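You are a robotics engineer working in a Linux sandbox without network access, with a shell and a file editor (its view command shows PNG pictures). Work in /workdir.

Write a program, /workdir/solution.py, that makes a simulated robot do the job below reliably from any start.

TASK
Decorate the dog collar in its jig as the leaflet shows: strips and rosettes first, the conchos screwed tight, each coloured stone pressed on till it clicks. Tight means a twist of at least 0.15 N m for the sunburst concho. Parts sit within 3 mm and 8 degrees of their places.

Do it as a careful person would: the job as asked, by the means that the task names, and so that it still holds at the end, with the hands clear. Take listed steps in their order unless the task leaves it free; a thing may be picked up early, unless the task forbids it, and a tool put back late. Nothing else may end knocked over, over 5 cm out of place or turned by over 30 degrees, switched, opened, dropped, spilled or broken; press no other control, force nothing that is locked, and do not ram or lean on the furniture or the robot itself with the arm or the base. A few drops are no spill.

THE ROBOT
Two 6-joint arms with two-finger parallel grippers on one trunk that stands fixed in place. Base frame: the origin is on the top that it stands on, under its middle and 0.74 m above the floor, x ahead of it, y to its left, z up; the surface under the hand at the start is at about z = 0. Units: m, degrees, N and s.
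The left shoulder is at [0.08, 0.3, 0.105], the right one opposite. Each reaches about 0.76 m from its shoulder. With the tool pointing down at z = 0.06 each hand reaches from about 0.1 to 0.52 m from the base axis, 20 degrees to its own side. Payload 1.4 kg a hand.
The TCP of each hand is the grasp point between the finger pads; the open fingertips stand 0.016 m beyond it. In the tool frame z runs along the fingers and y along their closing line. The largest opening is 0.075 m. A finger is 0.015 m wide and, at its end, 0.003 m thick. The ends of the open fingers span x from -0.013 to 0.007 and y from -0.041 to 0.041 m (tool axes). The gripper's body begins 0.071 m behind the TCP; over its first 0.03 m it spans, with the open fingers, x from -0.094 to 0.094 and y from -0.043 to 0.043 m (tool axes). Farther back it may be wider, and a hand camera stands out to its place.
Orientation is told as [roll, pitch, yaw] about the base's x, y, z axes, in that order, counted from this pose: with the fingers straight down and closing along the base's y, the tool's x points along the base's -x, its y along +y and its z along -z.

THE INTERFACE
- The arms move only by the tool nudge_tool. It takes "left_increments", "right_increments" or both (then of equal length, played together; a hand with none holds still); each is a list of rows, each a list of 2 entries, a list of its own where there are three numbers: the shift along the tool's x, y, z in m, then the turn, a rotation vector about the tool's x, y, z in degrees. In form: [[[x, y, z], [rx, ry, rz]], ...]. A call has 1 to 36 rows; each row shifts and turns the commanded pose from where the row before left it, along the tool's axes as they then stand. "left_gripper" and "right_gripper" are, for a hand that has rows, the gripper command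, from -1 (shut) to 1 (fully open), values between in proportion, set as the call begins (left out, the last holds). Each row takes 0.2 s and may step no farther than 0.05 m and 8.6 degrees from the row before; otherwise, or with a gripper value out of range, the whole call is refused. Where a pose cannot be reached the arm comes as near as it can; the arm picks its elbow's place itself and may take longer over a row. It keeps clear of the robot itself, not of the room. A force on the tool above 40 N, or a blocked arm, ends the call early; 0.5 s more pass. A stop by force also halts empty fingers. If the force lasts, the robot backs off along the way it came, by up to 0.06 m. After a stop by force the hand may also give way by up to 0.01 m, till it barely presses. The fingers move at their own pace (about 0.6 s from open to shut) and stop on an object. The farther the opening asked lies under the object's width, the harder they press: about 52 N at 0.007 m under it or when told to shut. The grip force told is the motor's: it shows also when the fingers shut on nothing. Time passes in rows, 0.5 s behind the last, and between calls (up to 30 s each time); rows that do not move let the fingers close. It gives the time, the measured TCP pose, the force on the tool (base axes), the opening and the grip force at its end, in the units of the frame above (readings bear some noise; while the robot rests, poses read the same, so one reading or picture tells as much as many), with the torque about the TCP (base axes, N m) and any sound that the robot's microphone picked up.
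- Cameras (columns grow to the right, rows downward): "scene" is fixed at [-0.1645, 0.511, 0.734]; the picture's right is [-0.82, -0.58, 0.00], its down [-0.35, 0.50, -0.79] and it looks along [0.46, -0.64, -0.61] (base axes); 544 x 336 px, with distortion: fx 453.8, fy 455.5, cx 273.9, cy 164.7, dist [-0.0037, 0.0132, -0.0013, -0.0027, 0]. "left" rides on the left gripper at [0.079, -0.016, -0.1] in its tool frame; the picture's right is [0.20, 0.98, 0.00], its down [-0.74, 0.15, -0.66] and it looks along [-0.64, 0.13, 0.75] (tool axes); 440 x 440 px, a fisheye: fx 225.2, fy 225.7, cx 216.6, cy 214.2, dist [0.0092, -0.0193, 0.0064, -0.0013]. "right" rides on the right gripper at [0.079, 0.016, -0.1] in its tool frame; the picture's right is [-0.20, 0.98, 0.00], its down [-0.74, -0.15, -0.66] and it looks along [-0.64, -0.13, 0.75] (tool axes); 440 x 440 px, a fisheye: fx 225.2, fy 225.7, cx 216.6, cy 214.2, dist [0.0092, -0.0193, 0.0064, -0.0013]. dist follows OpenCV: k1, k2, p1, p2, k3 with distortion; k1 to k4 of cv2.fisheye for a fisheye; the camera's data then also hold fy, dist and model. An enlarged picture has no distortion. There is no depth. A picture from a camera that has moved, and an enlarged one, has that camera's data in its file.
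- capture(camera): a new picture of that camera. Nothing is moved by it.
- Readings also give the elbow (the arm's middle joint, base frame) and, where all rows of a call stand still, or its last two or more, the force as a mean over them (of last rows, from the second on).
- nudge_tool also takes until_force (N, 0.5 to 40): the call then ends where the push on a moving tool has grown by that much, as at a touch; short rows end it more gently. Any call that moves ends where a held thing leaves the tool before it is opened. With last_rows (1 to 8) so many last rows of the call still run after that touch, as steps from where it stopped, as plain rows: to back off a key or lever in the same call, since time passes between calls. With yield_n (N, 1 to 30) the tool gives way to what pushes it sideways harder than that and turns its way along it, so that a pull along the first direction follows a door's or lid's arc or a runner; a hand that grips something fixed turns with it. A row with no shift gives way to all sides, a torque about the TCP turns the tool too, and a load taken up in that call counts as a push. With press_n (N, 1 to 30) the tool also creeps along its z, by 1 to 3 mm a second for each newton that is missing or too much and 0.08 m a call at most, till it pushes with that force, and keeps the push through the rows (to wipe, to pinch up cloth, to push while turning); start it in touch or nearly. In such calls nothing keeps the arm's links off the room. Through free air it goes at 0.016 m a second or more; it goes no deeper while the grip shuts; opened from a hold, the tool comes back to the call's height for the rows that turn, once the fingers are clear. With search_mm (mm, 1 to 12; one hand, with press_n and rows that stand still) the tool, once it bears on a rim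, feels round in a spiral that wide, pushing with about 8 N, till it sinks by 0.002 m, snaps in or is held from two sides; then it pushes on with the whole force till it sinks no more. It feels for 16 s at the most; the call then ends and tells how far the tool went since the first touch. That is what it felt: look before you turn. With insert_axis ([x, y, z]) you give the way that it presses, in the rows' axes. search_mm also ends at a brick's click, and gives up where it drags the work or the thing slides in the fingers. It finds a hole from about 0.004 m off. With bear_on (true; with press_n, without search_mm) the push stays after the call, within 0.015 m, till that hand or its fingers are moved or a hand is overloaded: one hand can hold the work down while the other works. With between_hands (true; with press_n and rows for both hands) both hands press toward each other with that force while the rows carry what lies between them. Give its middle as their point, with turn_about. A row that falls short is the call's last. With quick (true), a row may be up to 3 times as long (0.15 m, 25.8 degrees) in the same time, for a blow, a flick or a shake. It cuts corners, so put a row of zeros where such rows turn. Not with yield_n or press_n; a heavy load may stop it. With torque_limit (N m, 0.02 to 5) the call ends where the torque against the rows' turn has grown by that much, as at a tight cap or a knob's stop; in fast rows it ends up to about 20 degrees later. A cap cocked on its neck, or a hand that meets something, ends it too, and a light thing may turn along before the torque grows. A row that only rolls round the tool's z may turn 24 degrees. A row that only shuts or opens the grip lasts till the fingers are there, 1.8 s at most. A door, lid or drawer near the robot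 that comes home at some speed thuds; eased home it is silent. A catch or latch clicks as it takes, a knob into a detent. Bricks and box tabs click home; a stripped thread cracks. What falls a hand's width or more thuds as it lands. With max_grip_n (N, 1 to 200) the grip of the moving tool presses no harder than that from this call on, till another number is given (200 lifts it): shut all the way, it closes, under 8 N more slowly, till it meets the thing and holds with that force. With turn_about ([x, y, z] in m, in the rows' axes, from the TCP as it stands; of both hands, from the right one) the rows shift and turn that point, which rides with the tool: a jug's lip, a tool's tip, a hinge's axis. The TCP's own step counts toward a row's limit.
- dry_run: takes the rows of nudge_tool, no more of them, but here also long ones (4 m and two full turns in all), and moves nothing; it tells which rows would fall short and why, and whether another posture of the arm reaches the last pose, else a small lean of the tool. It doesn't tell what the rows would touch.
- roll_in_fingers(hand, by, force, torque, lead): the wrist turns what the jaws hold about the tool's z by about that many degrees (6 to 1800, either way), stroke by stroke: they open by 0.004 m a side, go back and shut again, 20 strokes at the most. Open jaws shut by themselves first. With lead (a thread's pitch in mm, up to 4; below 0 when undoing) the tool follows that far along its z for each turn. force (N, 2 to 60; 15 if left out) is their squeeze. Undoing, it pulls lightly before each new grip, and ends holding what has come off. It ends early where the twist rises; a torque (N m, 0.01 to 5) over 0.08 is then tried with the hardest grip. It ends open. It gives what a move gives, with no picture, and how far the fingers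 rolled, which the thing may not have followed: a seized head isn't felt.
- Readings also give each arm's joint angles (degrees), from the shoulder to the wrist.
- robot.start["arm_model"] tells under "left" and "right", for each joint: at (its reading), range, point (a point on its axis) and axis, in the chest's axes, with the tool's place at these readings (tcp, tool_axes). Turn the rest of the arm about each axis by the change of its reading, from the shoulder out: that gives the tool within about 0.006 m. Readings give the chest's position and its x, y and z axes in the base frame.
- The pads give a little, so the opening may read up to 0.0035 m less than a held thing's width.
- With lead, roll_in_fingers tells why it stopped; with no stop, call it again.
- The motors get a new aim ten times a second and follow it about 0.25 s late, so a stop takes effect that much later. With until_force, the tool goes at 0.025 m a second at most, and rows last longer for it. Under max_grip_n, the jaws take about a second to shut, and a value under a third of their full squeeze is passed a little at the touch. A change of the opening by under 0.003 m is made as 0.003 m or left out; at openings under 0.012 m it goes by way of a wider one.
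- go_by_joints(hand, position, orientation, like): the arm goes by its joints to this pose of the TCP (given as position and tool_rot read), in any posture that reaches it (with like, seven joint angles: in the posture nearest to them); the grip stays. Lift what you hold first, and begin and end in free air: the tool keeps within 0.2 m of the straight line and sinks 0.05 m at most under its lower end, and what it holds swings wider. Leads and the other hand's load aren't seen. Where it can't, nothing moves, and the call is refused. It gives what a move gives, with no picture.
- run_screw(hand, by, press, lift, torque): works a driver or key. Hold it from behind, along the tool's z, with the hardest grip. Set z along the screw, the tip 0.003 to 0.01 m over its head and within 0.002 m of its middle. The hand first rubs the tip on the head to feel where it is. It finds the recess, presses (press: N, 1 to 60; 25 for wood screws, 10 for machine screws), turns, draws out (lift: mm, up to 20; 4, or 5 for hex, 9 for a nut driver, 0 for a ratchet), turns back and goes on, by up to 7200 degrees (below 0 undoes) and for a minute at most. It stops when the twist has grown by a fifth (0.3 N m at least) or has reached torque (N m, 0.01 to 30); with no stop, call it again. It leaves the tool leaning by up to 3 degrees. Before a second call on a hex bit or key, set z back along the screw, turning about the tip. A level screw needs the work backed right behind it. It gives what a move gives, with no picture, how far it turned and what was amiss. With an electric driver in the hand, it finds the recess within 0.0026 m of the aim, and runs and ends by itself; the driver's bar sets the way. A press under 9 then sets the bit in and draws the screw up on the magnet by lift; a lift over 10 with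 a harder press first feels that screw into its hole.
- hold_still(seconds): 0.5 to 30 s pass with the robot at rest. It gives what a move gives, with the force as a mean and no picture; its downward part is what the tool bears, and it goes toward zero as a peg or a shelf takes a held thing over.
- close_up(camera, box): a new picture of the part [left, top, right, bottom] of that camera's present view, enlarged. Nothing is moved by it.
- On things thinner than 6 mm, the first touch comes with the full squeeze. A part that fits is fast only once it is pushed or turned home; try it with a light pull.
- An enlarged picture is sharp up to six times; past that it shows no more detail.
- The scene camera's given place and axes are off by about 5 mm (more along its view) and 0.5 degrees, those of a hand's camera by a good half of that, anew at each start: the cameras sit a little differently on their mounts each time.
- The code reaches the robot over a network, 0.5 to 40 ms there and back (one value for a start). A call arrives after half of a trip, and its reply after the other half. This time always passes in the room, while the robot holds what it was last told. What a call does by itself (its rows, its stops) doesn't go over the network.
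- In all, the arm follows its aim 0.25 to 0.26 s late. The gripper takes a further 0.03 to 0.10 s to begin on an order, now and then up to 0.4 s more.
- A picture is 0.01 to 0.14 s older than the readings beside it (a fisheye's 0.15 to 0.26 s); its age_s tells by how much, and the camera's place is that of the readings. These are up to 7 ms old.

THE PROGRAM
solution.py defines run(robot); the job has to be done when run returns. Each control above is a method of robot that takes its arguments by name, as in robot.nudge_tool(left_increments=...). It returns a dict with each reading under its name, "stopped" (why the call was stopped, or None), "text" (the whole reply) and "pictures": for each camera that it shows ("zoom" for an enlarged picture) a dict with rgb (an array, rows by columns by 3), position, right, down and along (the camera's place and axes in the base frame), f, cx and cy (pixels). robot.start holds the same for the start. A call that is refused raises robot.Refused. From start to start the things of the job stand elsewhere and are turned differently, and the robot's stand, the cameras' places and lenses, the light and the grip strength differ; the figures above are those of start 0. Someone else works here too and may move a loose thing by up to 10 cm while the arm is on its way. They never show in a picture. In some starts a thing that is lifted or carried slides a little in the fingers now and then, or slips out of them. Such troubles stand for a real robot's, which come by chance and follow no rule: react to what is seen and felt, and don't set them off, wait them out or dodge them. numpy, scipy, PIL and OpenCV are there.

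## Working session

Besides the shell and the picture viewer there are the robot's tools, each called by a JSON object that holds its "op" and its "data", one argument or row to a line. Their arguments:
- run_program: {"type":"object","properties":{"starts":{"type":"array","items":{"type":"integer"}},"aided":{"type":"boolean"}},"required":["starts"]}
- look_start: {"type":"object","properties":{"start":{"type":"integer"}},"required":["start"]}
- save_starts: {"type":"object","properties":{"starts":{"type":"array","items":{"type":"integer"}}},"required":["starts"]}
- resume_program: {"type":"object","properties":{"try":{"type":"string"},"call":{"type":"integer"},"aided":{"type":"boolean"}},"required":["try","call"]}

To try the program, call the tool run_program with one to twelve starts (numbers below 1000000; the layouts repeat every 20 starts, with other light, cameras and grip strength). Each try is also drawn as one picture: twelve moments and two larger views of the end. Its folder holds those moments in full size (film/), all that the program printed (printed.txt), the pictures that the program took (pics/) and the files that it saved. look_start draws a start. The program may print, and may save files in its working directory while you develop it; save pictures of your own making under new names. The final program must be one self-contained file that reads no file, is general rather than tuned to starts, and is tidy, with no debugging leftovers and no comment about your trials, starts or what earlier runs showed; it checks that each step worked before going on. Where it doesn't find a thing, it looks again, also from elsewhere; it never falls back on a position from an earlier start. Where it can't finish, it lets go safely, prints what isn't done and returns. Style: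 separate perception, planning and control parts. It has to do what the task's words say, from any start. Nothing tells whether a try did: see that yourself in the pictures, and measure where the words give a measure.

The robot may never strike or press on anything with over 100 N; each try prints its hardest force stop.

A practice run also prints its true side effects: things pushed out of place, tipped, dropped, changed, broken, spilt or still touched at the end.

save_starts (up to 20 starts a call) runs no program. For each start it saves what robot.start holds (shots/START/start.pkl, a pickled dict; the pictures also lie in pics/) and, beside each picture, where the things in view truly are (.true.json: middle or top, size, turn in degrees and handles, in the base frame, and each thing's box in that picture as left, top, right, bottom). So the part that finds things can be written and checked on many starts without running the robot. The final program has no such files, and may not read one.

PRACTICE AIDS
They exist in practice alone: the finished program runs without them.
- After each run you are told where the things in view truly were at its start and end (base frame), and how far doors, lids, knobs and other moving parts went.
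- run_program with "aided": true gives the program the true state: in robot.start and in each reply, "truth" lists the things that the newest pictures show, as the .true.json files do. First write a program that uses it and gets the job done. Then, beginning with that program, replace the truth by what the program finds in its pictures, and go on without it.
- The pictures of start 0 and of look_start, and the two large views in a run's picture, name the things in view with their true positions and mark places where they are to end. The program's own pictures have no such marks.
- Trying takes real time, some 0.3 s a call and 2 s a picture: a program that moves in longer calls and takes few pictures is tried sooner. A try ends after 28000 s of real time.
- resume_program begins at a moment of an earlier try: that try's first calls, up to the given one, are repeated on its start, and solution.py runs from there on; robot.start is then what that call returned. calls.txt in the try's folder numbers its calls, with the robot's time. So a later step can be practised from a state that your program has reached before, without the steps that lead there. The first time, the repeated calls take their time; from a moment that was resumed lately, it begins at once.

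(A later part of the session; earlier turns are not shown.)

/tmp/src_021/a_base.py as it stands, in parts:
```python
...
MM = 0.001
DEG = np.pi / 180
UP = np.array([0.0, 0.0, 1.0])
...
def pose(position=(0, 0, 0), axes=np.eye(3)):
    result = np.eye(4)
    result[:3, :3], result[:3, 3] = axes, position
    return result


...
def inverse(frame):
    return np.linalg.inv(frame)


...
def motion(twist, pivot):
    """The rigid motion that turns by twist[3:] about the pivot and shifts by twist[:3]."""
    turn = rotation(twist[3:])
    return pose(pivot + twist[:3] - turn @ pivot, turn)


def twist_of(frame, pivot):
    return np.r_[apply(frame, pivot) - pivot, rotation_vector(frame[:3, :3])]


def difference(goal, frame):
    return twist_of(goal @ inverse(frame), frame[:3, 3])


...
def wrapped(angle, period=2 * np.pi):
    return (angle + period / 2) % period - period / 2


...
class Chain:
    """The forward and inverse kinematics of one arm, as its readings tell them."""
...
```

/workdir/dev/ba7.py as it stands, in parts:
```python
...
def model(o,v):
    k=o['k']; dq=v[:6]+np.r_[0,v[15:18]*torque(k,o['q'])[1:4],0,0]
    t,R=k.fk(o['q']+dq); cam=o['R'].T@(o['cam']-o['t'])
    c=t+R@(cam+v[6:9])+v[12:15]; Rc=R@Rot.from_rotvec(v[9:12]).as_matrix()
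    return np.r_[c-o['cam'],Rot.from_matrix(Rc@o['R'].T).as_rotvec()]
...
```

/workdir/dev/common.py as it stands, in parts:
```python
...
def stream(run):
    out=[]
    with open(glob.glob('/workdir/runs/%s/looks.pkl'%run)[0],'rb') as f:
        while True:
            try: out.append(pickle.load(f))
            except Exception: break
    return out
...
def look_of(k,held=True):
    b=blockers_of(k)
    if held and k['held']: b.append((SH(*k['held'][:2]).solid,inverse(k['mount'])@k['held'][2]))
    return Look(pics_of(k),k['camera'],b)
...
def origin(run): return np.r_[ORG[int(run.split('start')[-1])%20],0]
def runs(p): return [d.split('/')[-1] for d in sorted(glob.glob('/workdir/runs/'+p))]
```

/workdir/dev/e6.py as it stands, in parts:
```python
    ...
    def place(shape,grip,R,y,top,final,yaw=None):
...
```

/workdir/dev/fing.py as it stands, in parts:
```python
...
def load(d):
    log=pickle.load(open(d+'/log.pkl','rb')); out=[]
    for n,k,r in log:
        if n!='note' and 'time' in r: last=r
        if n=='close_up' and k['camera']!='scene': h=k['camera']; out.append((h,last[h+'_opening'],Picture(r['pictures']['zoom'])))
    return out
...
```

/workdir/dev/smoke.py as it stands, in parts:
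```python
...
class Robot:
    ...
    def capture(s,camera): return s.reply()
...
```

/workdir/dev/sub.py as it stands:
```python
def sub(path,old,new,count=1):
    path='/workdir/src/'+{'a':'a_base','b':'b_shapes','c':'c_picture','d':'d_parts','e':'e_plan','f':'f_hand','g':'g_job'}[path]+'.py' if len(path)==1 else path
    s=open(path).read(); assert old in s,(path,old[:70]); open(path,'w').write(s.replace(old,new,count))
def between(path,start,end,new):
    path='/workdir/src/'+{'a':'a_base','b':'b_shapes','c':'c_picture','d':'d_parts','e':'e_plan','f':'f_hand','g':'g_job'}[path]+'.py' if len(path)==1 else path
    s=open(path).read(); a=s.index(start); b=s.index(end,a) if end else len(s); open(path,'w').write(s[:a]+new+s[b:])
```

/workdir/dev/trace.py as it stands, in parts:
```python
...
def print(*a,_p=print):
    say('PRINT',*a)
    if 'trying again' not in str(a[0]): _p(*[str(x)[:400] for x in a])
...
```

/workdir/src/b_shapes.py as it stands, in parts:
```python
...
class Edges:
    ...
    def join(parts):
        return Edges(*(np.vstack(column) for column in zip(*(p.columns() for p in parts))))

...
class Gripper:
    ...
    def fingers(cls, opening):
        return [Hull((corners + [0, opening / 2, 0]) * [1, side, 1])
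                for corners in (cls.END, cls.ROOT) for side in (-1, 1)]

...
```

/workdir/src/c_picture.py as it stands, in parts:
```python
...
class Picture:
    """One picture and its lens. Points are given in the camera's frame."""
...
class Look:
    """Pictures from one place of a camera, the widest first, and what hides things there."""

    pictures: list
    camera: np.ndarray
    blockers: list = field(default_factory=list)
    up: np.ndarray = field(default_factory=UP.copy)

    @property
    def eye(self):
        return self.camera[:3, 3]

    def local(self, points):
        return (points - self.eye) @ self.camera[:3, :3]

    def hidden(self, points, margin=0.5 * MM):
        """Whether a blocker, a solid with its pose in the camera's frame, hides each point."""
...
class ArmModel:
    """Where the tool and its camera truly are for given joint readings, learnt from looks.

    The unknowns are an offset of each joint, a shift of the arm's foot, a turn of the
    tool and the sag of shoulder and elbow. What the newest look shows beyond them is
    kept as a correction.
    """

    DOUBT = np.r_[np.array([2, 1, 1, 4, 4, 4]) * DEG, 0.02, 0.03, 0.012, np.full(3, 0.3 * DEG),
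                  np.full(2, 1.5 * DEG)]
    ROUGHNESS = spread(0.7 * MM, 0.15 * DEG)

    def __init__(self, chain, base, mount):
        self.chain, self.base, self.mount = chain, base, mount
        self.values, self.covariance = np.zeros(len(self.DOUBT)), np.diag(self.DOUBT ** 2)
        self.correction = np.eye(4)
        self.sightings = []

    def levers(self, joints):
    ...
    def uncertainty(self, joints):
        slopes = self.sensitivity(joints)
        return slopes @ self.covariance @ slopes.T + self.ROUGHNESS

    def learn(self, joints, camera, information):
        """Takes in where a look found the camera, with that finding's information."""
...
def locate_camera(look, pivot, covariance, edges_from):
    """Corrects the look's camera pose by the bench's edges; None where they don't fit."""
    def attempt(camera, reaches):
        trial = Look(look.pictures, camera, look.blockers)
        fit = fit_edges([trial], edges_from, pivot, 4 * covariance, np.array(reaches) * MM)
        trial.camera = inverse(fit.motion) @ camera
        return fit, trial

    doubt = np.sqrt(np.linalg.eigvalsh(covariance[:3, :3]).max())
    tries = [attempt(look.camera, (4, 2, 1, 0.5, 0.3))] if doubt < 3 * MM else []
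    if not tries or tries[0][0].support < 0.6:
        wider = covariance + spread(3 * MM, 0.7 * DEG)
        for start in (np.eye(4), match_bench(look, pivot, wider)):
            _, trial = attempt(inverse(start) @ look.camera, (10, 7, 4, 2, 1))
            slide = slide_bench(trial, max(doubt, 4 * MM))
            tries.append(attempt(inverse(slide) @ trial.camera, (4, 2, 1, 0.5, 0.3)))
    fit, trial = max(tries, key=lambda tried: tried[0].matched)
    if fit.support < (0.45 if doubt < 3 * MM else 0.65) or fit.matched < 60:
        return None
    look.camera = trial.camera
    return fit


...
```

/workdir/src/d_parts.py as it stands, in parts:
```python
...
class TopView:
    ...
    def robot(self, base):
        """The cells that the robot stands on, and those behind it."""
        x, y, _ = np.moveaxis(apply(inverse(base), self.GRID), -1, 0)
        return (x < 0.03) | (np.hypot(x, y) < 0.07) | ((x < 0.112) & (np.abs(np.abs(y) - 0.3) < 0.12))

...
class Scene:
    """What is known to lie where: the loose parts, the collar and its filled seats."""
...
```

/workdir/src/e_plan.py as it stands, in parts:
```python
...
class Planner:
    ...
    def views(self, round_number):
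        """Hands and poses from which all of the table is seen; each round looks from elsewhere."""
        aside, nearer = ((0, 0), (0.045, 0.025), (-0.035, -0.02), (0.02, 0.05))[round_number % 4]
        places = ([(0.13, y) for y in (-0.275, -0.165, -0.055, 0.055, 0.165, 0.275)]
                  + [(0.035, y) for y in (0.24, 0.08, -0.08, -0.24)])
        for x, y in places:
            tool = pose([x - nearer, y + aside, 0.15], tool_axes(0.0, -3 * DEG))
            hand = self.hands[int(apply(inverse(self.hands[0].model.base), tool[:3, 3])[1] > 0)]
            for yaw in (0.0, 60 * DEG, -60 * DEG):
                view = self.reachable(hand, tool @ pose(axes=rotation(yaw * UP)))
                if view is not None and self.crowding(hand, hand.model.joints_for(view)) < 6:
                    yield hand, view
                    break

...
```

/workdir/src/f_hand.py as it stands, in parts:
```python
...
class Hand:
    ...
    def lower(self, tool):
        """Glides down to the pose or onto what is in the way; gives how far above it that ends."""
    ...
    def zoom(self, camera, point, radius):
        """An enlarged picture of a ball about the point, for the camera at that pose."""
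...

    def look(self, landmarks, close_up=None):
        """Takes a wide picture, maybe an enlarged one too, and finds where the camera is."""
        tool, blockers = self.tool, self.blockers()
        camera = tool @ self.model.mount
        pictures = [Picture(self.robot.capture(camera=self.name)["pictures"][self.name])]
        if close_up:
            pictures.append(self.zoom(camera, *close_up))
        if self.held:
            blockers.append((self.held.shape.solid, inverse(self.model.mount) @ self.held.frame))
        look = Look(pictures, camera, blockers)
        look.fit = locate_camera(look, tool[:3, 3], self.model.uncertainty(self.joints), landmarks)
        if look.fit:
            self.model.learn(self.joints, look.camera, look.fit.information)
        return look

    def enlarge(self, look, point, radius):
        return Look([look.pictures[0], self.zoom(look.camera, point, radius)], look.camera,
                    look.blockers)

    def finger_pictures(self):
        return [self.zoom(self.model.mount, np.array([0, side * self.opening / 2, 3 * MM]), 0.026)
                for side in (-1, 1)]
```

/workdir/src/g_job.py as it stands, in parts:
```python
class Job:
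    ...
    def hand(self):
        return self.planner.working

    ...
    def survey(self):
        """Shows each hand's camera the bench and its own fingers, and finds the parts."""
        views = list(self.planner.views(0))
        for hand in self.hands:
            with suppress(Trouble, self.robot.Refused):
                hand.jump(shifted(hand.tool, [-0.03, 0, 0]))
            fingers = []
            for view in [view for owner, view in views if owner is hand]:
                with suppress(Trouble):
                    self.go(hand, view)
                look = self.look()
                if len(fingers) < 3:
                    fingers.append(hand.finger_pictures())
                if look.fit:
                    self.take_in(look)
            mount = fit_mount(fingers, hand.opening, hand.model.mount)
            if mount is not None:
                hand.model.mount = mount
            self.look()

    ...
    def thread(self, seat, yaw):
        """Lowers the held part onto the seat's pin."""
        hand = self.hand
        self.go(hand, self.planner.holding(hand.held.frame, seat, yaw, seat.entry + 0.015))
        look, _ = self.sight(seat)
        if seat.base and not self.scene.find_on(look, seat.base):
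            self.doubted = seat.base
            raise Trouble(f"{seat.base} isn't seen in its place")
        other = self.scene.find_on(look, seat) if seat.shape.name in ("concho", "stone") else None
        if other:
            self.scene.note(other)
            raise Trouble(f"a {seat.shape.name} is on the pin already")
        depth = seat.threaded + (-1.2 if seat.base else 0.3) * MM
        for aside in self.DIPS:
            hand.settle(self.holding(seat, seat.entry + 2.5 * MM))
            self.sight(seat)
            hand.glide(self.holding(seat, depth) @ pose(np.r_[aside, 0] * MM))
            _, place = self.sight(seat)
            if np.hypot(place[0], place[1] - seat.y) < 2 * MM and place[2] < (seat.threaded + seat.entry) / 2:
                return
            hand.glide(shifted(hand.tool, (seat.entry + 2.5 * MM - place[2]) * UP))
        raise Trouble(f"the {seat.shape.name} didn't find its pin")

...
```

View /workdir/pics/m1.png

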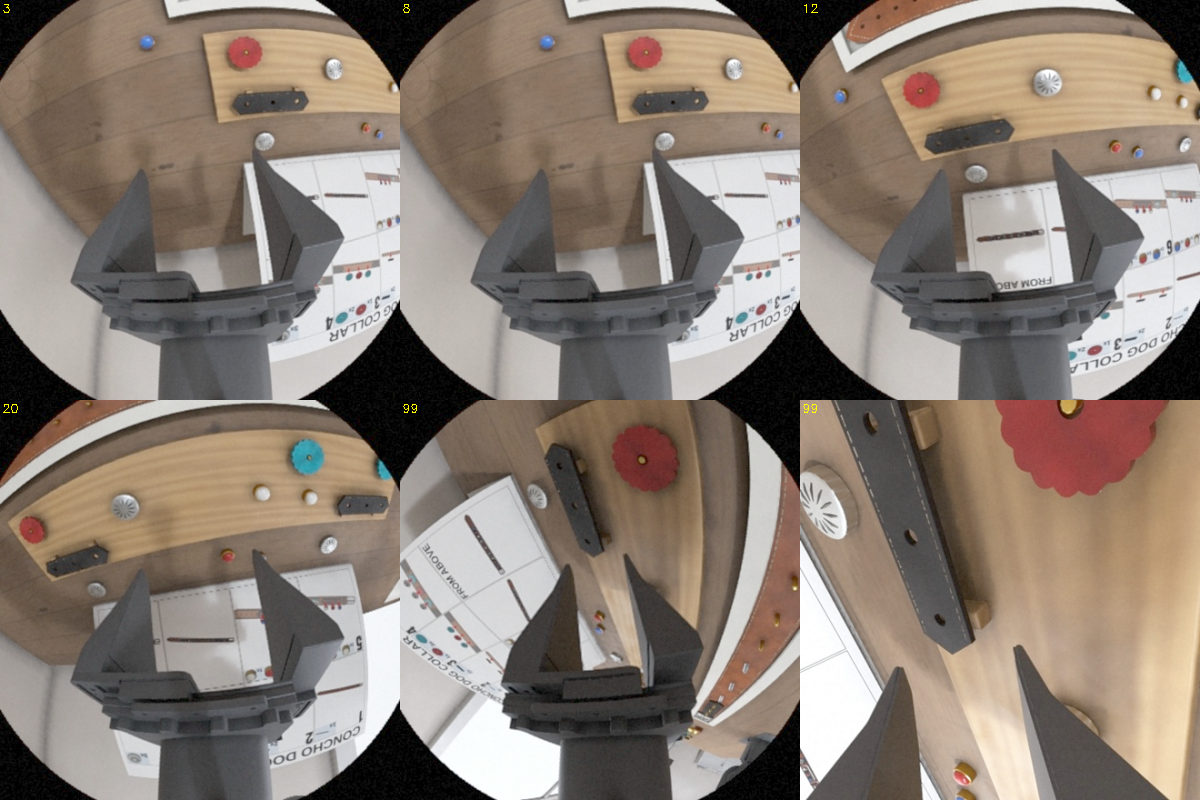

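```bash
cd /workdir/dev; cat > b7.py <<'EOF'
import glob,re,numpy as np
np.set_printoptions(suppress=True,linewidth=200,precision=2)
rows={}; late=[]
for f in sorted(glob.glob('/workdir/runs/02[2-7]_*/verbose.txt')):
    idx={'r':0,'l':0}; survey=True
    for line in open(f):
        if 'SURVEY' in line: survey=False
        m=re.match(r'(\d+)\s+look (\w) (.*)',line)
        if not m: continue
        v=[float(x) for x in re.findall(r'-?\d+\.\d+',m[3])] or [np.nan]*6+[0]
        if survey: rows.setdefault((m[2],idx[m[2]]),[]).append(v+[f.split('/')[-2]]); idx[m[2]]+=1
        else: late.append(v+[f.split('/')[-2]+':'+m[1]])
for key in sorted(rows):
    a=np.array([r[:7] for r in rows[key]]); s=np.sort(a[:,6])
    print(key,len(a),'rms',np.sqrt(np.nanmean(a[:,:6]**2,0)).round(1),'max',np.nanmax(abs(a[:,:6]),0).round(0),'sup',s[:6],np.median(s))
a=np.array([r[:7] for r in late if '118' not in r[7]]); print(len(a),'fail',(a[:,6]==0).sum(),np.percentile(a[:,6],[0.1,1,5,50]),np.nanpercentile(np.linalg.norm(a[:,:3],axis=1),[50,95,99,99.9,100]))
for r in late:
    if '118' not in r[7] and (r[6]<0.55 or np.linalg.norm(r[:3])>8): print(r)
EOF
python3 b7.py
```

```text
('l', 0) 48 rms [8.1 8.3 3.3 2.1 1.7 1.7] max [20. 19.  7.  4.  4.  3.] sup [0.86 0.86 0.88 0.89 0.9  0.9 ] 0.97
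('l', 1) 48 rms [1.9 2.  1.1 0.3 0.5 0.2] max [5. 4. 3. 0. 2. 0.] sup [0.84 0.85 0.85 0.85 0.86 0.87] 0.97
('l', 2) 48 rms [1.7 1.5 1.6 0.2 0.5 0.1] max [4. 5. 3. 0. 1. 0.] sup [0.81 0.82 0.82 0.83 0.83 0.84] 0.95
('l', 3) 44 rms [1.6 1.3 1.7 0.3 0.3 0.1] max [6. 3. 5. 1. 1. 0.] sup [0.79 0.8  0.81 0.82 0.83 0.83] 0.88
('l', 4) 26 rms [0.7 1.1 1.6 0.4 0.1 0.1] max [2. 2. 2. 1. 0. 0.] sup [0.85 0.85 0.86 0.86 0.87 0.87] 0.905
('l', 5) 24 rms [3.1 1.8 3.  0.2 0.2 0.3] max [8. 5. 6. 0. 0. 1.] sup [0.84 0.86 0.87 0.87 0.87 0.87] 0.9
('l', 6) 4 rms [1.7 2.3 1.5 0.2 0.4 0.3] max [2. 4. 2. 0. 1. 0.] sup [0.88 0.89 0.91 0.91] 0.9
('r', 0) 49 rms [6.8 7.7 7.4 1.3 2.  2.1] max [21. 17. 47.  3.  4.  5.] sup [0.71 0.82 0.84 0.86 0.93 0.93] 1.0
('r', 1) 49 rms [1.2 2.1 0.7 0.4 0.4 0.2] max [4. 5. 2. 1. 1. 0.] sup [0.   0.85 0.87 0.87 0.91 0.93] 0.98
('r', 2) 49 rms [5.4 3.2 6.  0.5 1.9 0.1] max [37. 21. 41.  1. 13.  0.] sup [0.71 0.78 0.8  0.82 0.86 0.86] 0.95
('r', 3) 49 rms [0.8 0.6 1.4 0.2 0.1 0.1] max [2. 1. 3. 0. 0. 0.] sup [0.   0.81 0.84 0.85 0.85 0.85] 0.93
('r', 4) 49 rms [0.9 0.8 1.4 0.2 0.3 0.2] max [2. 2. 3. 0. 0. 0.] sup [0.   0.   0.83 0.84 0.84 0.85] 0.94
('r', 5) 45 rms [1.9 1.8 1.9 0.2 0.2 0.2] max [6. 6. 5. 0. 0. 0.] sup [0.   0.8  0.84 0.84 0.84 0.86] 0.92
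('r', 6) 25 rms [1.2 1.8 0.8 0.4 0.3 0.1] max [4. 4. 3. 1. 1. 0.] sup [0.84 0.87 0.88 0.91 0.91 0.92] 0.95
('r', 7) 23 rms [2.5 1.5 3.6 0.3 0.2 0.2] max [6. 4. 8. 1. 0. 0.] sup [0.   0.83 0.88 0.9  0.91 0.91] 0.95
('r', 8) 5 rms [4.1 0.9 2.7 0.2 0.1 0.3] max [6. 1. 4. 0. 0. 0.] sup [0.   0.97 0.97 0.97 0.98] 0.97
('r', 9) 1 rms [nan nan nan nan nan nan] max [nan nan nan nan nan nan] sup [0.] 0.0
('r', 10) 1 rms [nan nan nan nan nan nan] max [nan nan nan nan nan nan] sup [0.] 0.0
('r', 11) 1 rms [nan nan nan nan nan nan] max [nan nan nan nan nan nan] sup [0.] 0.0
('r', 12) 1 rms [3.7 2.9 2.3 0.2 0.1 0.1] max [4. 3. 2. 0. 0. 0.] sup [0.94] 0.94
('r', 13) 1 rms [0.8 2.6 1.7 0.2 0.  0. ] max [1. 3. 2. 0. 0. 0.] sup [0.93] 0.93
('r', 14) 1 rms [6.1 1.  0.9 0.1 0.3 0.3] max [6. 1. 1. 0. 0. 0.] sup [0.89] 0.89
('r', 15) 1 rms [0.5 0.5 2.4 0.1 0.1 0. ] max [0. 0. 2. 0. 0. 0.] sup [0.92] 0.92
5729 fail 28 [0.   0.68 0.81 0.91] [ 0.96  3.54  5.27  9.22 21.39]
[nan, nan, nan, nan, nan, nan, 0, '023_start49:706']
[nan, nan, nan, nan, nan, nan, 0, '023_start49:710']
[nan, nan, nan, nan, nan, nan, 0, '023_start66:735']
[nan, nan, nan, nan, nan, nan, 0, '023_start66:739']
[2.2, -3.8, -8.1, -1.2, 0.4, -0.3, 0.82, '023_start72:696']
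[1.5, 1.2, 8.5, 0.7, -0.2, 0.1, 0.98, '023_start72:849']
[4.7, -1.6, -7.6, -0.6, 0.3, -0.3, 0.84, '023_start74:557']
[6.1, 11.3, 8.7, 0.8, 0.2, 2.4, 0.57, '023_start79:1634']
[-7.4, -18.7, 7.3, -0.0, -1.1, -1.0, 0.84, '023_start79:1641']
[6.0, -0.5, -6.3, -1.3, -0.3, -0.6, 0.87, '023_start79:1646']
[-2.1, 7.9, -4.6, 0.6, 1.1, -0.4, 0.99, '023_start79:1649']
[nan, nan, nan, nan, nan, nan, 0, '023_start80:315']
[nan, nan, nan, nan, nan, nan, 0, '023_start80:319']
[3.0, 0.5, -8.9, 1.0, -1.0, 0.4, 0.94, '024_start100:443']
[nan, nan, nan, nan, nan, nan, 0, '024_start88:573']
[nan, nan, nan, nan, nan, nan, 0, '024_start88:577']
[nan, nan, nan, nan, nan, nan, 0, '024_start90:496']
[nan, nan, nan, nan, nan, nan, 0, '024_start91:430']
[nan, nan, nan, nan, nan, nan, 0, '024_start96:518']
[nan, nan, nan, nan, nan, nan, 0, '024_start96:522']
[5.8, 6.7, 0.3, -0.0, 0.5, -0.6, 0.92, '024_start96:543']
[1.9, 0.9, -8.5, 1.6, 0.0, -0.0, 0.86, '024_start97:188']
[nan, nan, nan, nan, nan, nan, 0, '026_start106:152']
[nan, nan, nan, nan, nan, nan, 0, '026_start106:160']
[nan, nan, nan, nan, nan, nan, 0, '026_start106:167']
[nan, nan, nan, nan, nan, nan, 0, '026_start106:767']
[nan, nan, nan, nan, nan, nan, 0, '026_start106:771']
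[nan, nan, nan, nan, nan, nan, 0, '026_start107:713']
[nan, nan, nan, nan, nan, nan, 0, '026_start109:632']
[nan, nan, nan, nan, nan, nan, 0, '026_start109:635']
[4.2, -1.3, -7.2, -0.8, 0.4, -0.2, 0.85, '026_start94:549']
[nan, nan, nan, nan, nan, nan, 0, '027_start110:469']
[nan, nan, nan, nan, nan, nan, 0, '027_start110:473']
[nan, nan, nan, nan, nan, nan, 0, '027_start111:455']
[0.7, -1.4, -9.1, 1.0, -0.2, 0.0, 0.92, '027_start113:187']
[0.8, -0.1, -10.0, -0.5, 0.4, 0.1, 0.91, '027_start115:641']
[nan, nan, nan, nan, nan, nan, 0, '027_start116:461']
[nan, nan, nan, nan, nan, nan, 0, '027_start116:474']
[nan, nan, nan, nan, nan, nan, 0, '027_start116:479']
[5.5, -4.7, 4.0, 0.5, 0.2, -0.1, 0.77, '027_start119:459']
[nan, nan, nan, nan, nan, nan, 0, '027_start126:611']
[nan, nan, nan, nan, nan, nan, 0, '027_start126:614']/workdir/dev/b7.py:15: RuntimeWarning: Mean of empty slice
  print(key,len(a),'rms',np.sqrt(np.nanmean(a[:,:6]**2,0)).round(1),'max',np.nanmax(abs(a[:,:6]),0).round(0),'sup',s[:6],np.median(s))
/workdir/dev/b7.py:15: RuntimeWarning: All-NaN slice encountered
  print(key,len(a),'rms',np.sqrt(np.nanmean(a[:,:6]**2,0)).round(1),'max',np.nanmax(abs(a[:,:6]),0).round(0),'sup',s[:6],np.median(s))
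```

```bash
cd /workdir/dev; cat > ed4.py <<'EOF'
from sub import *
between('c','    fit, trial = max(tries, key=lambda tried: tried[0].matched)','    look.camera = trial.camera','''    fit, trial = max(tries, key=lambda tried: tried[0].matched)
    # The less the finding was foreseen, the better the picture has to bear it out.
    surprise = np.linalg.norm(twist_of(trial.camera @ inverse(look.camera), pivot)[:3])
    if fit.support < (0.45 if max(doubt, surprise / 2) < 3 * MM else 0.76) or fit.matched < 60:
        return None
''')
sub('c','np.array([2, 1, 1, 4, 4, 4]) * DEG, 0.02, 0.03, 0.012,','np.array([2, 1, 1, 4, 4, 4]) * DEG, 0.015, 0.015, 0.006,')
sub('c','''        self.chain, self.base, self.mount = chain, base, mount
        self.values,''','''        self.chain, self.base, self.mount = chain, base, mount
        self.forget()

    def forget(self):
        self.values,''')
sub('f','''            self.model.learn(self.joints, look.camera, look.fit.information)
''','''            self.model.learn(self.joints, look.camera, look.fit.information)
        elif len(self.model.sightings) < 3:
            self.model.forget()
''')
sub('e','''        places = ([(0.13, y) for y in (-0.275, -0.165, -0.055, 0.055, 0.165, 0.275)]
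                  + [(0.035, y) for y in (0.24, 0.08, -0.08, -0.24)])
''','''        places = ([(0.035, y) for y in (-0.24, -0.08, 0.08, 0.24)]
                  + [(0.13, y) for y in (0.275, 0.165, 0.055, -0.055, -0.165, -0.275)])
''')
sub('g','''                if len(fingers) < 3:
                    fingers.append(hand.finger_pictures())
''','''                fingers.append(hand.finger_pictures())
''')
EOF
python3 ed4.py; cat > b8.py <<'EOF'
from common import *
import os; cv2.setNumThreads(1)
part=int(sys.argv[1]); rng=np.random.default_rng(part); start=pickle.load(open('/workdir/shots/0/start.pkl','rb')); res={}
for run in (runs('026_*')+runs('027_*'))[part::2]:
    if '118' in run: continue
    o=origin(run); S=Scene(np.eye(4)); seen=set()
    with open('/workdir/runs/%s/looks.pkl'%run,'rb') as f:
        while True:
            k=pickle.load(f)
            if k['n']>56 or k['opening']<0.07: break
            if k['tag']!='look': continue
            T=k['camera']@inverse(k['mount']); key=(k['h'][0],'near' if T[0,3]<0.08 else 'far',int(round(T[1,3]/0.08)))
            if key in seen or (key[1]=='far' and abs(key[2])<3): continue
            seen.add(key); m=ArmModel(Chain(start,k['h']),inverse(pose(o)),k['mount']); cov=m.uncertainty(k['q'])
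            for rep in range(2):
                tw=rng.normal(size=6)*np.array([9,9,4,2.2,2.2,2.2])*U; l=look_of(k); l.camera=motion(tw,T[:3,3])@l.camera
                fit=locate_camera(l,T[:3,3]+tw[:3],cov,S.landmarks); err=np.linalg.norm(difference(l.camera@inverse(k['mount']),T)[:3])/MM
                res.setdefault(key,[]).append('F' if not fit else 'ok' if err<4 else '%.0f/%.2f'%(err,fit.support))
for key in sorted(res): print(key,len(res[key]),[r for r in res[key] if r!='ok'])
EOF
(OMP_NUM_THREADS=1 OPENBLAS_NUM_THREADS=1 python3 b8.py 0 > /tmp/o0 2>&1 & OMP_NUM_THREADS=1 OPENBLAS_NUM_THREADS=1 python3 b8.py 1 > /tmp/o1 2>&1; wait); cat /tmp/o0 /tmp/o1
```

```text
('l', 'far', 3) 22 []
('l', 'near', 1) 14 []
('l', 'near', 3) 22 []
('r', 'far', -4) 6 []
('r', 'far', -3) 16 []
('r', 'near', -3) 22 []
('r', 'near', -1) 22 ['F', 'F']
('r', 'near', 1) 8 []
('l', 'far', 3) 24 ['F']
('l', 'near', 1) 10 []
('l', 'near', 3) 24 []
('r', 'far', -4) 4 []
('r', 'far', -3) 20 []
('r', 'near', -3) 24 []
('r', 'near', -1) 24 []
('r', 'near', 1) 14 []
```

```bash
cd /workdir/dev; cat > ed4.py <<'EOF'
from sub import *
sub('c','''        self.forget()

    def forget(self):
''','')
between('f','    def look(self, landmarks, close_up=None):','    def enlarge','''    def look(self, landmarks, close_up=None):
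        """Takes a wide picture, maybe an enlarged one too, and finds where the camera is."""
        def locate(model):
            tool = model.tool(self.joints)
            look = Look(pictures, tool @ model.mount, blockers)
            look.fit = locate_camera(look, tool[:3, 3], model.uncertainty(self.joints), landmarks)
            return look

        blockers = self.blockers()
        pictures = [Picture(self.robot.capture(camera=self.name)["pictures"][self.name])]
        if close_up:
            pictures.append(self.zoom(self.tool @ self.model.mount, *close_up))
        if self.held:
            blockers.append((self.held.shape.solid, inverse(self.model.mount) @ self.held.frame))
        look = locate(self.model)
        if not look.fit and self.model.sightings:
            # An earlier look may have misled the model; a new one needs much of the bench in view.
            fresh = ArmModel(self.chain, self.model.base, self.model.mount)
            anew = locate(fresh)
            if anew.fit and anew.fit.matched > 150:
                self.model, look = fresh, anew
        if look.fit:
            self.model.learn(self.joints, look.camera, look.fit.information)
        return look

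''')
sub('c','''    up: np.ndarray = field(default_factory=UP.copy)
''','''    up: np.ndarray = field(default_factory=UP.copy)
    fit: object = None
''')
EOF
python3 ed4.py; cat > b9.py <<'EOF'
from common import *
import re; cv2.setNumThreads(1)
part=int(sys.argv[1]); start=pickle.load(open('/workdir/shots/0/start.pkl','rb'))
for run in (runs('024_*')+runs('026_*')+runs('027_*'))[part::2]:
    fails=[int(l.split()[0]) for l in open('/workdir/runs/%s/verbose.txt'%run) if 'FAIL' in l][:8]
    if not fails: continue
    o=origin(run); S=Scene(np.eye(4)); out=[]
    for k in stream(run):
        if k['tag']=='look' and k['n'] in fails:
            S.filled=S.seats[:k['filled']]; m=ArmModel(Chain(start,k['h']),inverse(pose(o)),k['mount']); T=m.tool(k['q']); l=look_of(k); old=l.camera; l.camera=T@k['mount']
            fit=locate_camera(l,T[:3,3],m.uncertainty(k['q']),S.landmarks)
            out.append((k['n'],fit and (fit.matched,round(fit.support,2),round(np.linalg.norm((l.camera-old)[:3,3])/MM))))
    print(run,out)
EOF
(OMP_NUM_THREADS=1 OPENBLAS_NUM_THREADS=1 python3 b9.py 0 > /tmp/o0 2>&1 & OMP_NUM_THREADS=1 OPENBLAS_NUM_THREADS=1 python3 b9.py 1 > /tmp/o1 2>&1; wait); cat /tmp/o0 /tmp/o1; awk '$1>=783 && $1<=850' ../runs/027_start116/verbose.txt | cut -c1-150 | grep -v -E "collar|discover.*None"
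```

```text
024_start90 [(496, None)]
026_start106 [(152, (62, 0.93, 7)), (160, None), (167, None), (767, None), (771, None)]
027_start110 [(469, None), (473, None)]
027_start118 [(12, (215, 1.0, 51)), (29, (802, 0.86, 85)), (31, (470, 0.9, 86)), (32, (476, 0.92, 89)), (99, None), (113, (288, 0.96, 62)), (119, (353, 0.95, 62)), (135, (360, 0.95, 48))]
027_start126 [(611, None), (614, None)]
024_start88 [(573, None), (577, None)]
024_start91 [(430, None)]
024_start96 [(518, None), (522, None)]
026_start107 [(713, None)]
026_start109 [(632, None), (635, None)]
027_start111 [(455, (62, 0.82, 16))]
027_start116 [(461, None), (474, None), (479, None)]
784   glide [-0.0 -0.9 -0.4 -0.1  0.2 -0.3] F [-1.3  0.5 -0.1] q [-22, 32, 11, -1, 13, 12] [6, -16, -13, 4, 4, 2]
786   settle [-0.1 -0.5 -0.4 -0.1  0.1  0.2] F [ 0.2 -0.8  0.6] q [-3, 24, 6, -11, 12, -20] [2, -18, -5, 8, -3, 7]
788   look r [ 0.2 -0.1 -0.0 -0.0 -0.0 -0.1] 0.98
788   held firm 0.66 [ 0.0 -0.1 -0.0  0.0 -0.0  0.0] [-0.4 -0.1 20.3]
788   PART at [ 0.0 -1.0 24.3] tilt 0.3
790   glide [ 1.9  0.8  3.3  0.3 -0.8 -0.1] F [-0.6  0.8  1.3] q [-9, -45, -31, 13, -40, -3] [2, -18, -5, 8, -3, 7]
792   look r [-0.0  0.7  0.1  0.1  0.1  0.1] 0.99
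792   held firm 0.66 [ 0.0  0.0  0.0 -0.0 -0.0 -0.0] [-0.4 -0.1 20.2]
792   PART at [ 2.2  1.5 20.7] tilt 0.8
794   glide [-0.8 -0.2  0.1 -0.1  0.1  0.0] F [ 1.2 -0.4  0.7] q [2, 3, 10, 9, 16, -4] [2, -18, -5, 8, -3, 7]
795   settle [ 0.5  0.3  0.4 -0.0 -0.2 -0.1] F [ 0.7  0.9 -0.3] q [9, 7, 3, -11, 4, 13] [-2, -14, -4, 9, -4, -1]
797   look r [-0.1 -0.2 -0.2  0.0 -0.1 -0.2] 0.97
797   held firm 0.68 [-0.1  0.1 -0.0 -0.0 -0.1 -0.0] [-0.8 -0.1 20.7]
797   PART at [ 0.6 -0.8 24.1] tilt 0.4
799   glide [ 1.1  0.9  2.6  0.4 -0.4  0.2] F [-0.3 -1.1  2.2] q [1, -11, -37, 25, -36, -19] [-2, -14, -4, 9, -4, -1]
801   look r [-0.0 -0.9 -0.0 -0.1  0.1 -0.1] 0.99
801   held firm 0.66 [ 0.0 -0.0  0.0  0.0 -0.0  0.0] [-0.6 -0.1 20.6]
801   PART at [ 0.9  1.5 20.0] tilt 0.7
802   glide [ 1.7  0.8  2.8  0.4 -0.5  0.1] F [0.7 0.2 1.7] q [-8, -14, -40, 15, -43, -21] [-2, -14, -4, 9, -4, -1]
810   look r [ 0.5  0.9 -0.1  0.1 -0.2  0.1] 0.93
810   on stone None 0.10
810 TROUBLE the stone doesn't sit yet
810 PRINT the red stone -128 mm from the middle: the stone doesn't sit yet; trying again
814   JUMP r [-0.4  0.4 -3.3]
815   look r [ 0.6 -1.7 -0.3 -0.1 -0.1  0.2] 0.92
815 GRASP stone -0.128 ('right', 'red stone [  -0.4 -127.0   17.5] t0', '[  -0.4 -127.1   36.5] [-75   0   0]', 0.026, 0.3) 0.4s
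816   travel r 1 [  -0.4 -127.1   61.5] [-75   0   0] err [0.4 0.2 2.8]
819   look r [-1.0 -0.2  0.1  0.2  0.1 -0.1] 0.92
819   on stone None 0.04
819   discover stone [  -0.4 -127.1] red stone [  -4.5 -125.7   18.5] t32 0.58
819   refresh True red stone [  -4.5 -125.7   18.5] t32
819 GRASP stone -0.128 ('right', 'red stone [  -4.5 -125.7   18.5] t32', '[  -5.3 -116.6   35.2] [-85 -28   0]', 0.026, 2.7) 0.4s
822   settle [ 0.5 -0.1  1.2  0.1 -0.0  0.1] F [ 0.5 -0.8  0.7] q [-12, 6, -23, 22, -3, -12] [2, -12, 9, -12, 1, -3]
824   look r [-0.5  0.9 -1.8 -0.6  0.6 -0.1] 0.81
824   discover stone [  -4.8 -122.5] red stone [  -3.7 -128.7   17.7] t26 0.50
824   refresh True red stone [  -3.7 -128.7   17.7] t26
824 TROUBLE the stone doesn't lie as it seemed to
824 PRINT the red stone -128 mm from the middle: the stone doesn't lie as it seemed to; trying again
828   JUMP r [-0.4 -0.3 -3.5]
829   look r [-0.1 -0.2 -0.0  0.0 -0.1 -0.0] 0.93
830 GRASP stone -0.128 ('right', 'red stone [  -3.7 -128.7   17.7] t26', '[  -7.7 -121.5   34.8] [-61 -26   0]', 0.026, 2.3) 0.3s
831   travel r 3 [  -7.7 -121.5   59.8] [-61 -26   0] err [0.6 0.1 3.9]
834   look r [-0.6  0.6  0.6 -0.2  0.1  0.3] 0.89
834   discover stone [  -5.0 -126.4] red stone [  -3.4 -123.3   19.7] t21 0.61
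834   refresh True red stone [  -3.4 -123.3   19.7] t21
834 GRASP stone -0.128 ('right', 'red stone [  -3.4 -123.3   19.7] t21', '[  -6.9 -117.8   37.6] [-57 -20   0]', 0.026, 1.8) 0.4s
836   settle [-2.0 -0.2 -1.8 -0.1  0.4  0.1] F [-0.2 -0.1  0.8] q [2, 13, 26, 7, -9, -4] [2, -10, -4, -6, 6, 3]
838   look r [ 0.3 -1.2  0.2  0.1 -0.0 -0.2] 0.88
838   discover stone [  -4.5 -121.5] red stone [  -3.5 -123.7   19.9] t21 0.61
838   refresh True red stone [  -3.5 -123.7   19.9] t21
840   glide [-0.5  0.0 -0.7 -0.0 -0.0  0.1] F [-1.1 -0.1 -1.3] q [5, 2, 24, -6, -5, -3] [2, -10, -4, -6, 6, 3]
842   shut 200 0.0146 54.1
844   travel r 3 [  -0.3 -128.4   53.8] [-59   1   0] err [-1.1 -1.6  3.4]
846   look r [ 0.9 -0.3  0.1  0.6 -0.5  0.2] 0.90
846   held firm 0.68 [0.4 0.1 0.3 0.1 0.0 0.0] [-1.0 -0.0 18.4]
846   PART at [ 0.1 -1.8 39.9] tilt 1.0
846   on strip [-0.4 -1.0 -1.2 -0.3 -0.1  0.1] 0.67
846   on stone None 0.08
848   settle [-0.7  0.4 -0.3 -0.1 -0.0  0.2] F [-0.9  0.1 -0.2] q [20, -10, 20, -1, 11, 9] [-7, 1, -10, -1, -6, -7]
850   look r [ 0.2 -0.0  0.2  0.1  0.1 -0.1] 0.93
850   held firm 0.64 [ 0.0  0.1  0.0  0.0 -0.0  0.0] [-1.2 -0.0 18.8]
850   PART at [-0.4 -0.3 23.7] tilt 0.3
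```

```bash
cd /workdir/dev; cat > b10.py <<'EOF'
import glob,re,numpy as np
np.set_printoptions(suppress=True,linewidth=200,precision=1)
good={}; bad={}; dips={}
for f in sorted(glob.glob('/workdir/runs/02[4-7]_*/verbose.txt')):
    if '118' in f: continue
    kind=None; seq=[]; glided=False
    for line in open(f):
        m=re.match(r'\d+ GRASP (\w+)',line)
        if m: kind=m[1]; seq=[]
        if ' glide' in line: glided=True
        if ' settle' in line or ' travel' in line: glided=False
        m=re.match(r'(\d+)\s+PART at \[(.*)\] tilt (.*)',line)
        if m and glided: seq.append([float(x) for x in re.findall(r'-?\d+\.\d',m[2])]+[float(m[3])])
        if ' DONE ' in line and seq:
            good.setdefault(kind,[]).append(seq[-1]); bad.setdefault(kind,[]).extend(seq[:-1]); dips.setdefault(kind,[]).append(len(seq)); seq=[]
for k in good:
    g=np.array(good[k]); b=np.array(bad[k]).reshape(-1,4)
    print(k,len(g),'z',np.percentile(g[:,2],[0,5,50,95,99,100]),'lat',np.percentile(np.hypot(g[:,0],g[:,1]),[50,95,99,100]),'dips',np.bincount(dips[k]))
    print('   high good',g[np.argsort(-g[:,2])[:5],:3].tolist())
    print('   low bad',b[np.argsort(b[:,2])[:8],:3].tolist())
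EOF
python3 b10.py;  awk '$1>=755 && $1<=783' ../runs/027_start116/verbose.txt | cut -c1-150 | grep -E "GRASP|held|PART"
```

```text
strip 68 z [13.4 14.  15.9 17.1 17.7 18.2] lat [0.5 0.9 1.3 1.4] dips [ 0 62  3  0  2  0  1]
   high good [[0.2, -0.8, 18.2], [0.3, -0.2, 17.4], [0.6, -0.1, 17.3], [0.1, -0.8, 17.2], [0.6, -0.4, 17.0]]
   low bad [[-0.2, -0.7, 18.4], [0.3, -0.9, 18.6], [-0.4, 0.3, 19.2], [3.8, 0.7, 21.1], [3.8, -1.6, 21.2], [3.3, 0.3, 21.2], [3.9, 1.5, 21.2], [3.0, -0.7, 21.3]]
rosette 99 z [13.6 14.2 15.8 17.1 17.5 17.5] lat [0.5 1.1 1.3 1.8] dips [ 0 90  8  0  0  1]
   high good [[0.8, 0.4, 17.5], [0.5, -0.4, 17.5], [0.8, 0.3, 17.5], [-0.0, 0.4, 17.4], [0.5, 0.2, 17.3]]
   low bad [[-0.7, 1.7, 21.5], [-1.1, -1.3, 21.6], [-2.5, -1.5, 21.6], [1.5, 1.6, 21.7], [1.1, 1.9, 21.7], [0.5, -2.4, 21.7], [-1.1, 0.7, 21.7], [0.8, 1.7, 21.8]]
concho 92 z [19.9 20.2 20.3 20.7 20.8 20.8] lat [0.1 0.4 0.5 0.6] dips [ 0 89  3]
   high good [[-0.1, -0.6, 20.8], [0.4, -0.2, 20.8], [0.5, -0.2, 20.8], [-0.3, -0.1, 20.7], [0.4, -0.0, 20.7]]
   low bad [[1.6, 1.3, 22.0], [2.1, 2.4, 22.4], [1.3, 1.2, 22.9]]
stone 186 z [17.  17.5 18.3 19.2 19.9 20.3] lat [0.4 1.  1.2 1.5] dips [  0 158  20   3   3   0   1   0   1]
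   high good [[-0.2, -0.3, 20.3], [0.1, 0.1, 20.1], [0.2, 0.5, 19.9], [0.4, -0.1, 19.8], [-0.1, 0.3, 19.6]]
   low bad [[-0.0, -0.1, 20.3], [2.1, 0.3, 20.4], [2.5, 0.9, 20.6], [2.7, 0.2, 20.8], [2.2, 2.4, 20.9], [0.0, 1.0, 21.0], [-0.8, 0.8, 21.0], [2.6, -1.0, 21.0]]
759 GRASP stone -0.128 ('right', 'red stone [-61.6 -76.1  -0.0] t0', '[-61.6 -76.1  19.0] [-75   0   0]', 0.026, 0.5) 1.0s
763 GRASP stone -0.128 ('right', 'red stone [-61.3 -75.7  -0.0] t0', '[-61.3 -75.7  19.0] [-75   0   0]', 0.026, 0.4) 0.3s
775   held firm 0.54 [ 0.7  0.2  0.5  0.0 -0.0  0.0] slid 0.72 [-2.2 -0.5  4.9  0.0 -2.2  0.0] [ 0.4  0.1 18.9]
775   PART at [ 0.5 -0.3 39.7] tilt 0.3
778   held firm 0.63 [ 0.0  0.1  0.0 -0.0 -0.1 -0.0] [-0.2  0.0 19.9]
778   PART at [-0.0 -0.8 23.3] tilt 0.2
782   held firm 0.63 [ 0.1 -0.0  0.0 -0.0 -0.0 -0.0] [-0.4 -0.1 20.4]
782   PART at [ 1.1  0.4 20.6] tilt 0.8
```

```bash
cd /workdir/dev; cat > ed4.py <<'EOF'
from sub import *
sub('g','''            if np.hypot(place[0], place[1] - seat.y) < 2 * MM and place[2] < (seat.threaded + seat.entry) / 2:
                return
''','''            off_pin = np.hypot(place[0], place[1] - seat.y) / (2.2 * MM)
            proud = max(0.0, place[2] - seat.threaded) / (0.55 * (seat.entry - seat.threaded))
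            if np.hypot(off_pin, proud) < 1:
                return
''')
EOF
python3 ed4.py; cat > b11.py <<'EOF'
from common import *
for run in runs('026_*')+runs('027_*'):
    o=origin(run); seqs={}
    for k in stream(run):
        for t in k['truth'] or []:
            if 'rosette' in t['name'] and 'centre' in t:
                c=(np.array(t['centre'])-o)/MM
                if abs(c[0])<4 and c[2]<17:
                    s=seqs.setdefault(round(c[1]/54),[]); d=round(wrapped(t['yaw'],22.5))
                    if not s or abs(wrapped(s[-1][1]-d,22.5))>1.4: s.append((k['n'],d))
    print(run[4:],*[' '.join('%d:%d'%x for x in s)+' |' for s in seqs.values()])
EOF
python3 b11.py; python3 -c "
import json;d=json.load(open('/workdir/shots/0/pics/000_scene.true.json'));print(type(d)); L=d if isinstance(d,list) else d.get('things',d)
for t in L:
    if 'rosette' in str(t) or 'place' in str(t).lower(): print(t)
" | cut -c1-300 | head
```

```text
start101 131:0 214:2 222:0 233:2 307:0 334:2 341:0 351:2 381:0 | 163:0 404:3 | 190:0 501:2 |
start102 164:0 321:2 | 194:0 406:2 | 219:0 |
start103 190:-1 | 217:0 | 241:0 |
start105 184:0 | 221:0 | 249:0 |
start106 288:0 | 320:0 535:2 558:10 | 345:0 |
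start107 140:0 | 169:0 | 197:-1 |
start108 137:-1 | 164:0 | 193:0 |
start109 136:-1 | 163:0 | 189:0 |
start86
start87 175:1 | 207:0 | 231:1 |
start94 136:-1 | 163:0 | 190:1 |
start96 147:0 | 173:0 344:2 381:0 391:2 432:0 461:2 525:0 635:2 712:0 | 201:0 |
start110 165:0 | 199:0 | 228:0 |
start111 132:0 | 165:0 | 210:0 447:-2 479:0 548:-2 |
start112 139:0 234:7 244:9 264:-8 274:4 297:-10 | 177:0 | 204:0 529:2 |
start113 139:0 247:-2 | 164:0 | 187:1 247:-1 473:3 |
start115 136:-2 265:0 301:-2 | 163:0 370:3 392:9 | 200:1 |
start116 139:1 | 175:-10 222:-8 373:-6 417:-4 442:-6 | 226:0 |
start118
start119 161:10 | 189:0 | 219:0 |
start120 167:0 | 196:0 | 264:0 |
start125 133:0 | 168:-1 | 195:0 |
start126 136:0 | 163:0 398:-8 | 190:1 497:3 |
start128 138:-1 | 166:0 343:2 354:0 387:2 429:0 454:2 461:0 472:2 505:0 530:2 548:0 581:2 | 195:0 461:2 |
<class 'dict'>
{'name': 'leather rosette', 'centre': [0.275, -0.025, 0.018], 'size': [0.036, 0.036, 0.003], 'yaw': -90.0, 'tilt': 0, 'foot_top_z': [0.016, 0.019], 'box': [241, 223, 258, 236]}
{'name': 'leather rosette', 'centre': [0.275, -0.315, 0.018], 'size': [0.036, 0.036, 0.003], 'yaw': -90.0, 'tilt': 0, 'foot_top_z': [0.016, 0.019], 'box': [311, 158, 326, 167]}
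{'name': 'leather rosette', 'centre': [0.275, 0.095, 0.018], 'size': [0.036, 0.036, 0.003], 'yaw': -90.0, 'tilt': 0, 'foot_top_z': [0.016, 0.019], 'box': [204, 258, 222, 273]}
```

```bash
cd /workdir/dev; f() { awk -v a=$2 -v b=$3 '$1>=a && $1<=b' ../runs/$1/verbose.txt | grep -E "GRASP|held|PART| on |shut|stroke|glide" | cut -c1-140; echo; }; f 027_start116 145 176; f 027_start119 136 162; f 027_start112 210 300 | grep -v "shut"; cat ../runs/02[67]_*/verbose.txt | grep "shut 15 0.03" | awk '{print $4}' | sort | uniq -c
```

```text
148   glide [ 1.2 -0.4 -0.2 -0.1 -0.3 -0.1] F [ 0.4  1.2 -0.1] q [-5, 8, 8, -22, -8, -6] [2, -12, -5, -11, 7, 8]
150   shut 15 0.0352 14.8
154   held firm 0.91 [-0.1 -0.1  0.2 -0.0  0.2  0.2] [ 1.5 -0.1 14.3]
154   PART at [-1.4 -0.6 37.3] tilt 0.7
158   held firm 0.96 [ 0.1  0.0 -0.1  0.0 -0.2 -0.1] [ 1.5 -0.1 14.1]
158   PART at [ 1.5  1.1 25.1] tilt 0.9
160   glide [-0.3  1.1  6.1  0.7  0.1  0.0] F [-1.4 -1.3  4.1] q [-7, -67, -67, 119, -56, -18] [-9, -4, -9, -3, -3, -2]
162   held firm 0.99 [-0.0 -0.0 -0.1  0.1 -2.8  0.0] [ 1.4 -0.1 14.1]
162   PART at [-0.7  1.7 21.5] tilt 2.6
164   glide [ 0.6  0.2  0.1 -0.1  0.1 -0.1] F [0.5 0.3 0.7] q [8, 23, -11, 13, 9, 11] [-9, -4, -9, -3, -3, -2]
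167   held firm 0.95 [ 0.0  0.1  0.2 -0.6  0.3  9.4] [ 1.5 -0.0 14.3]
167   PART at [ 0.8 -0.4 24.2] tilt 0.4
169   glide [ 1.0  0.2  1.9  0.4 -0.2  0.0] F [0.1 0.3 0.0] q [-14, -21, -11, 13, -15, -24] [-9, -5, -9, 1, -8, 1]
171   held firm 0.86 [ 0.0 -0.0 -0.0 -0.2 -0.6 -0.2] [ 1.5 -0.1 14.2]
171   PART at [ 0.4  0.4 17.0] tilt 1.1
175   on rosette [ 0.9 -0.3 -0.9  3.0  2.6 -8.8] 0.58
175 GRASP rosette -0.054 ('right', 'teal rosette [ 85.6 195.3  16.0] t0', '[ 85.6 195.3  31.5] [-30   0   0]', 0.0465, 2.7) 0.2s

136   shut 15 0.0352 12.4
140   held firm 0.97 [ 0.1 -0.0  0.8  1.5 -0.2  0.0] [-0.1 -0.1 15.6]
140   PART at [ 0.9  0.1 37.5] tilt 1.7
143   held firm 0.99 [-0.1 -0.0  0.2 -0.4 -0.0 -0.1] [-0.2 -0.1 15.8]
143   PART at [-0.0 -0.3 25.5] tilt 0.4
145   glide [-0.2  0.8  6.3  0.4  0.0 -0.1] F [2.0 0.1 5.7] q [-4, -60, -72, 119, -33, 9] [0, -10, -3, -6, 2, -4]
147   held firm 0.99 [ 0.0  0.0 -0.1 -0.1 -0.8 -0.0] [-0.2 -0.0 15.6]
147   PART at [-1.1  0.7 21.7] tilt 1.0
149   glide [ 0.1 -1.2 -0.4 -0.1 -0.1 -0.2] F [0.7 0.8 0.1] q [-13, -2, 25, -2, 7, 10] [0, -10, -3, -6, 2, -4]
153   held firm 0.99 [-0.0 -0.0  0.0  0.1 -0.0 -0.0] [-0.2 -0.0 15.7]
153   PART at [ 0.9  0.3 24.3] tilt 0.3
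155   glide [-0.1  0.4  0.9 -0.1 -0.1  0.0] F [0.8 0.6 0.6] q [12, 4, -7, 23, 10, 20] [1, -5, -13, -1, 3, -7]
157   held firm 0.87 [ 0.2 -0.0  0.0 -0.4 -1.2 11.3] [-0.0 -0.0 15.7]
157   PART at [ 0.4 -0.3 15.4] tilt 1.3
161   on rosette [  0.3  -0.2  -0.6   0.1   0.3 -11.9] 0.89
161 GRASP rosette 0.0 ('right', 'red rosette [  85.4 -214.5   16.0] t0', '[  85.4 -214.5   31.5] [30  0  0]', 0.0465, 1.1) 0.2s

214   glide [ 0.2  0.8 -0.3  0.1 -0.1  0.0] F [-0.4 -0.2 -0.6] q [7, 8, 14, -7, 6, 13] [3, -7, -10, -12, -5, -5]
220   held firm 0.56 [ 1.0  0.0 -0.2  0.3  0.0 -0.2] [ 1.3  0.0 17.2]
220   PART at [ 2.7 -1.7 36.3] tilt 1.3
220   on rosette [ 0.0  0.3 -0.7 -0.3  0.0 -0.3] 0.97
220   on concho None 0.00
223   held firm 0.55 [ 0.2  0.1 -0.3  0.1  0.3 -0.0] [ 1.5  0.1 16.9]
223   PART at [-0.5  1.2 24.9] tilt 0.4
225   glide [-0.0  0.1  1.4 -0.1 -0.2  0.2] F [0.4 0.5 0.9] q [6, 4, -12, 37, 27, -6] [5, -11, -7, -10, 0, -3]
227   held firm 0.65 [-0.0  0.0 -0.1  0.2 -0.1 -1.7] [ 1.4  0.1 16.8]
227   PART at [ 0.1 -0.1 20.5] tilt 0.5
230   stroke h=19.1 225 [5, 8] 0.0255
234   on concho [ 0.1 -0.0  2.8  0.2 -0.2 19.6] 0.67
240   stroke h=19.9 225 [-3, 6, 2] 0.0255
244   on concho [ 0.1 -0.1  2.4  0.3 -0.3  2.5] 0.69
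250   stroke h=19.5 225 [1, 5, 6] 0.0263
254   on concho [ 0.1 -0.1  1.8  0.2 -0.2 19.9] 0.70
260   stroke h=18.9 225 [-1, 5, 4] 0.0255
264   on concho [ 0.1 -0.0  1.3  0.2 -0.2  2.4] 0.70
270   stroke h=18.4 225 [2, 5, 7] 0.0263
274   on concho [  0.1  -0.1   0.8  -0.0  -0.1 -10.0] 0.70
293   stroke h=17.9 225 [-3, 8, 5, 6, 5, 6, 7, 2, 5, 7, 9, 7, 8, 7, 5, 5] 0.0255
297   on concho [ 0.1 -0.1  0.3  0.3 -0.2  2.2] 0.68

      3 0.034
      9 0.0342
     27 0.0343
     10 0.0344
      1 0.035
      6 0.0351
     12 0.0352
      8 0.0353
```

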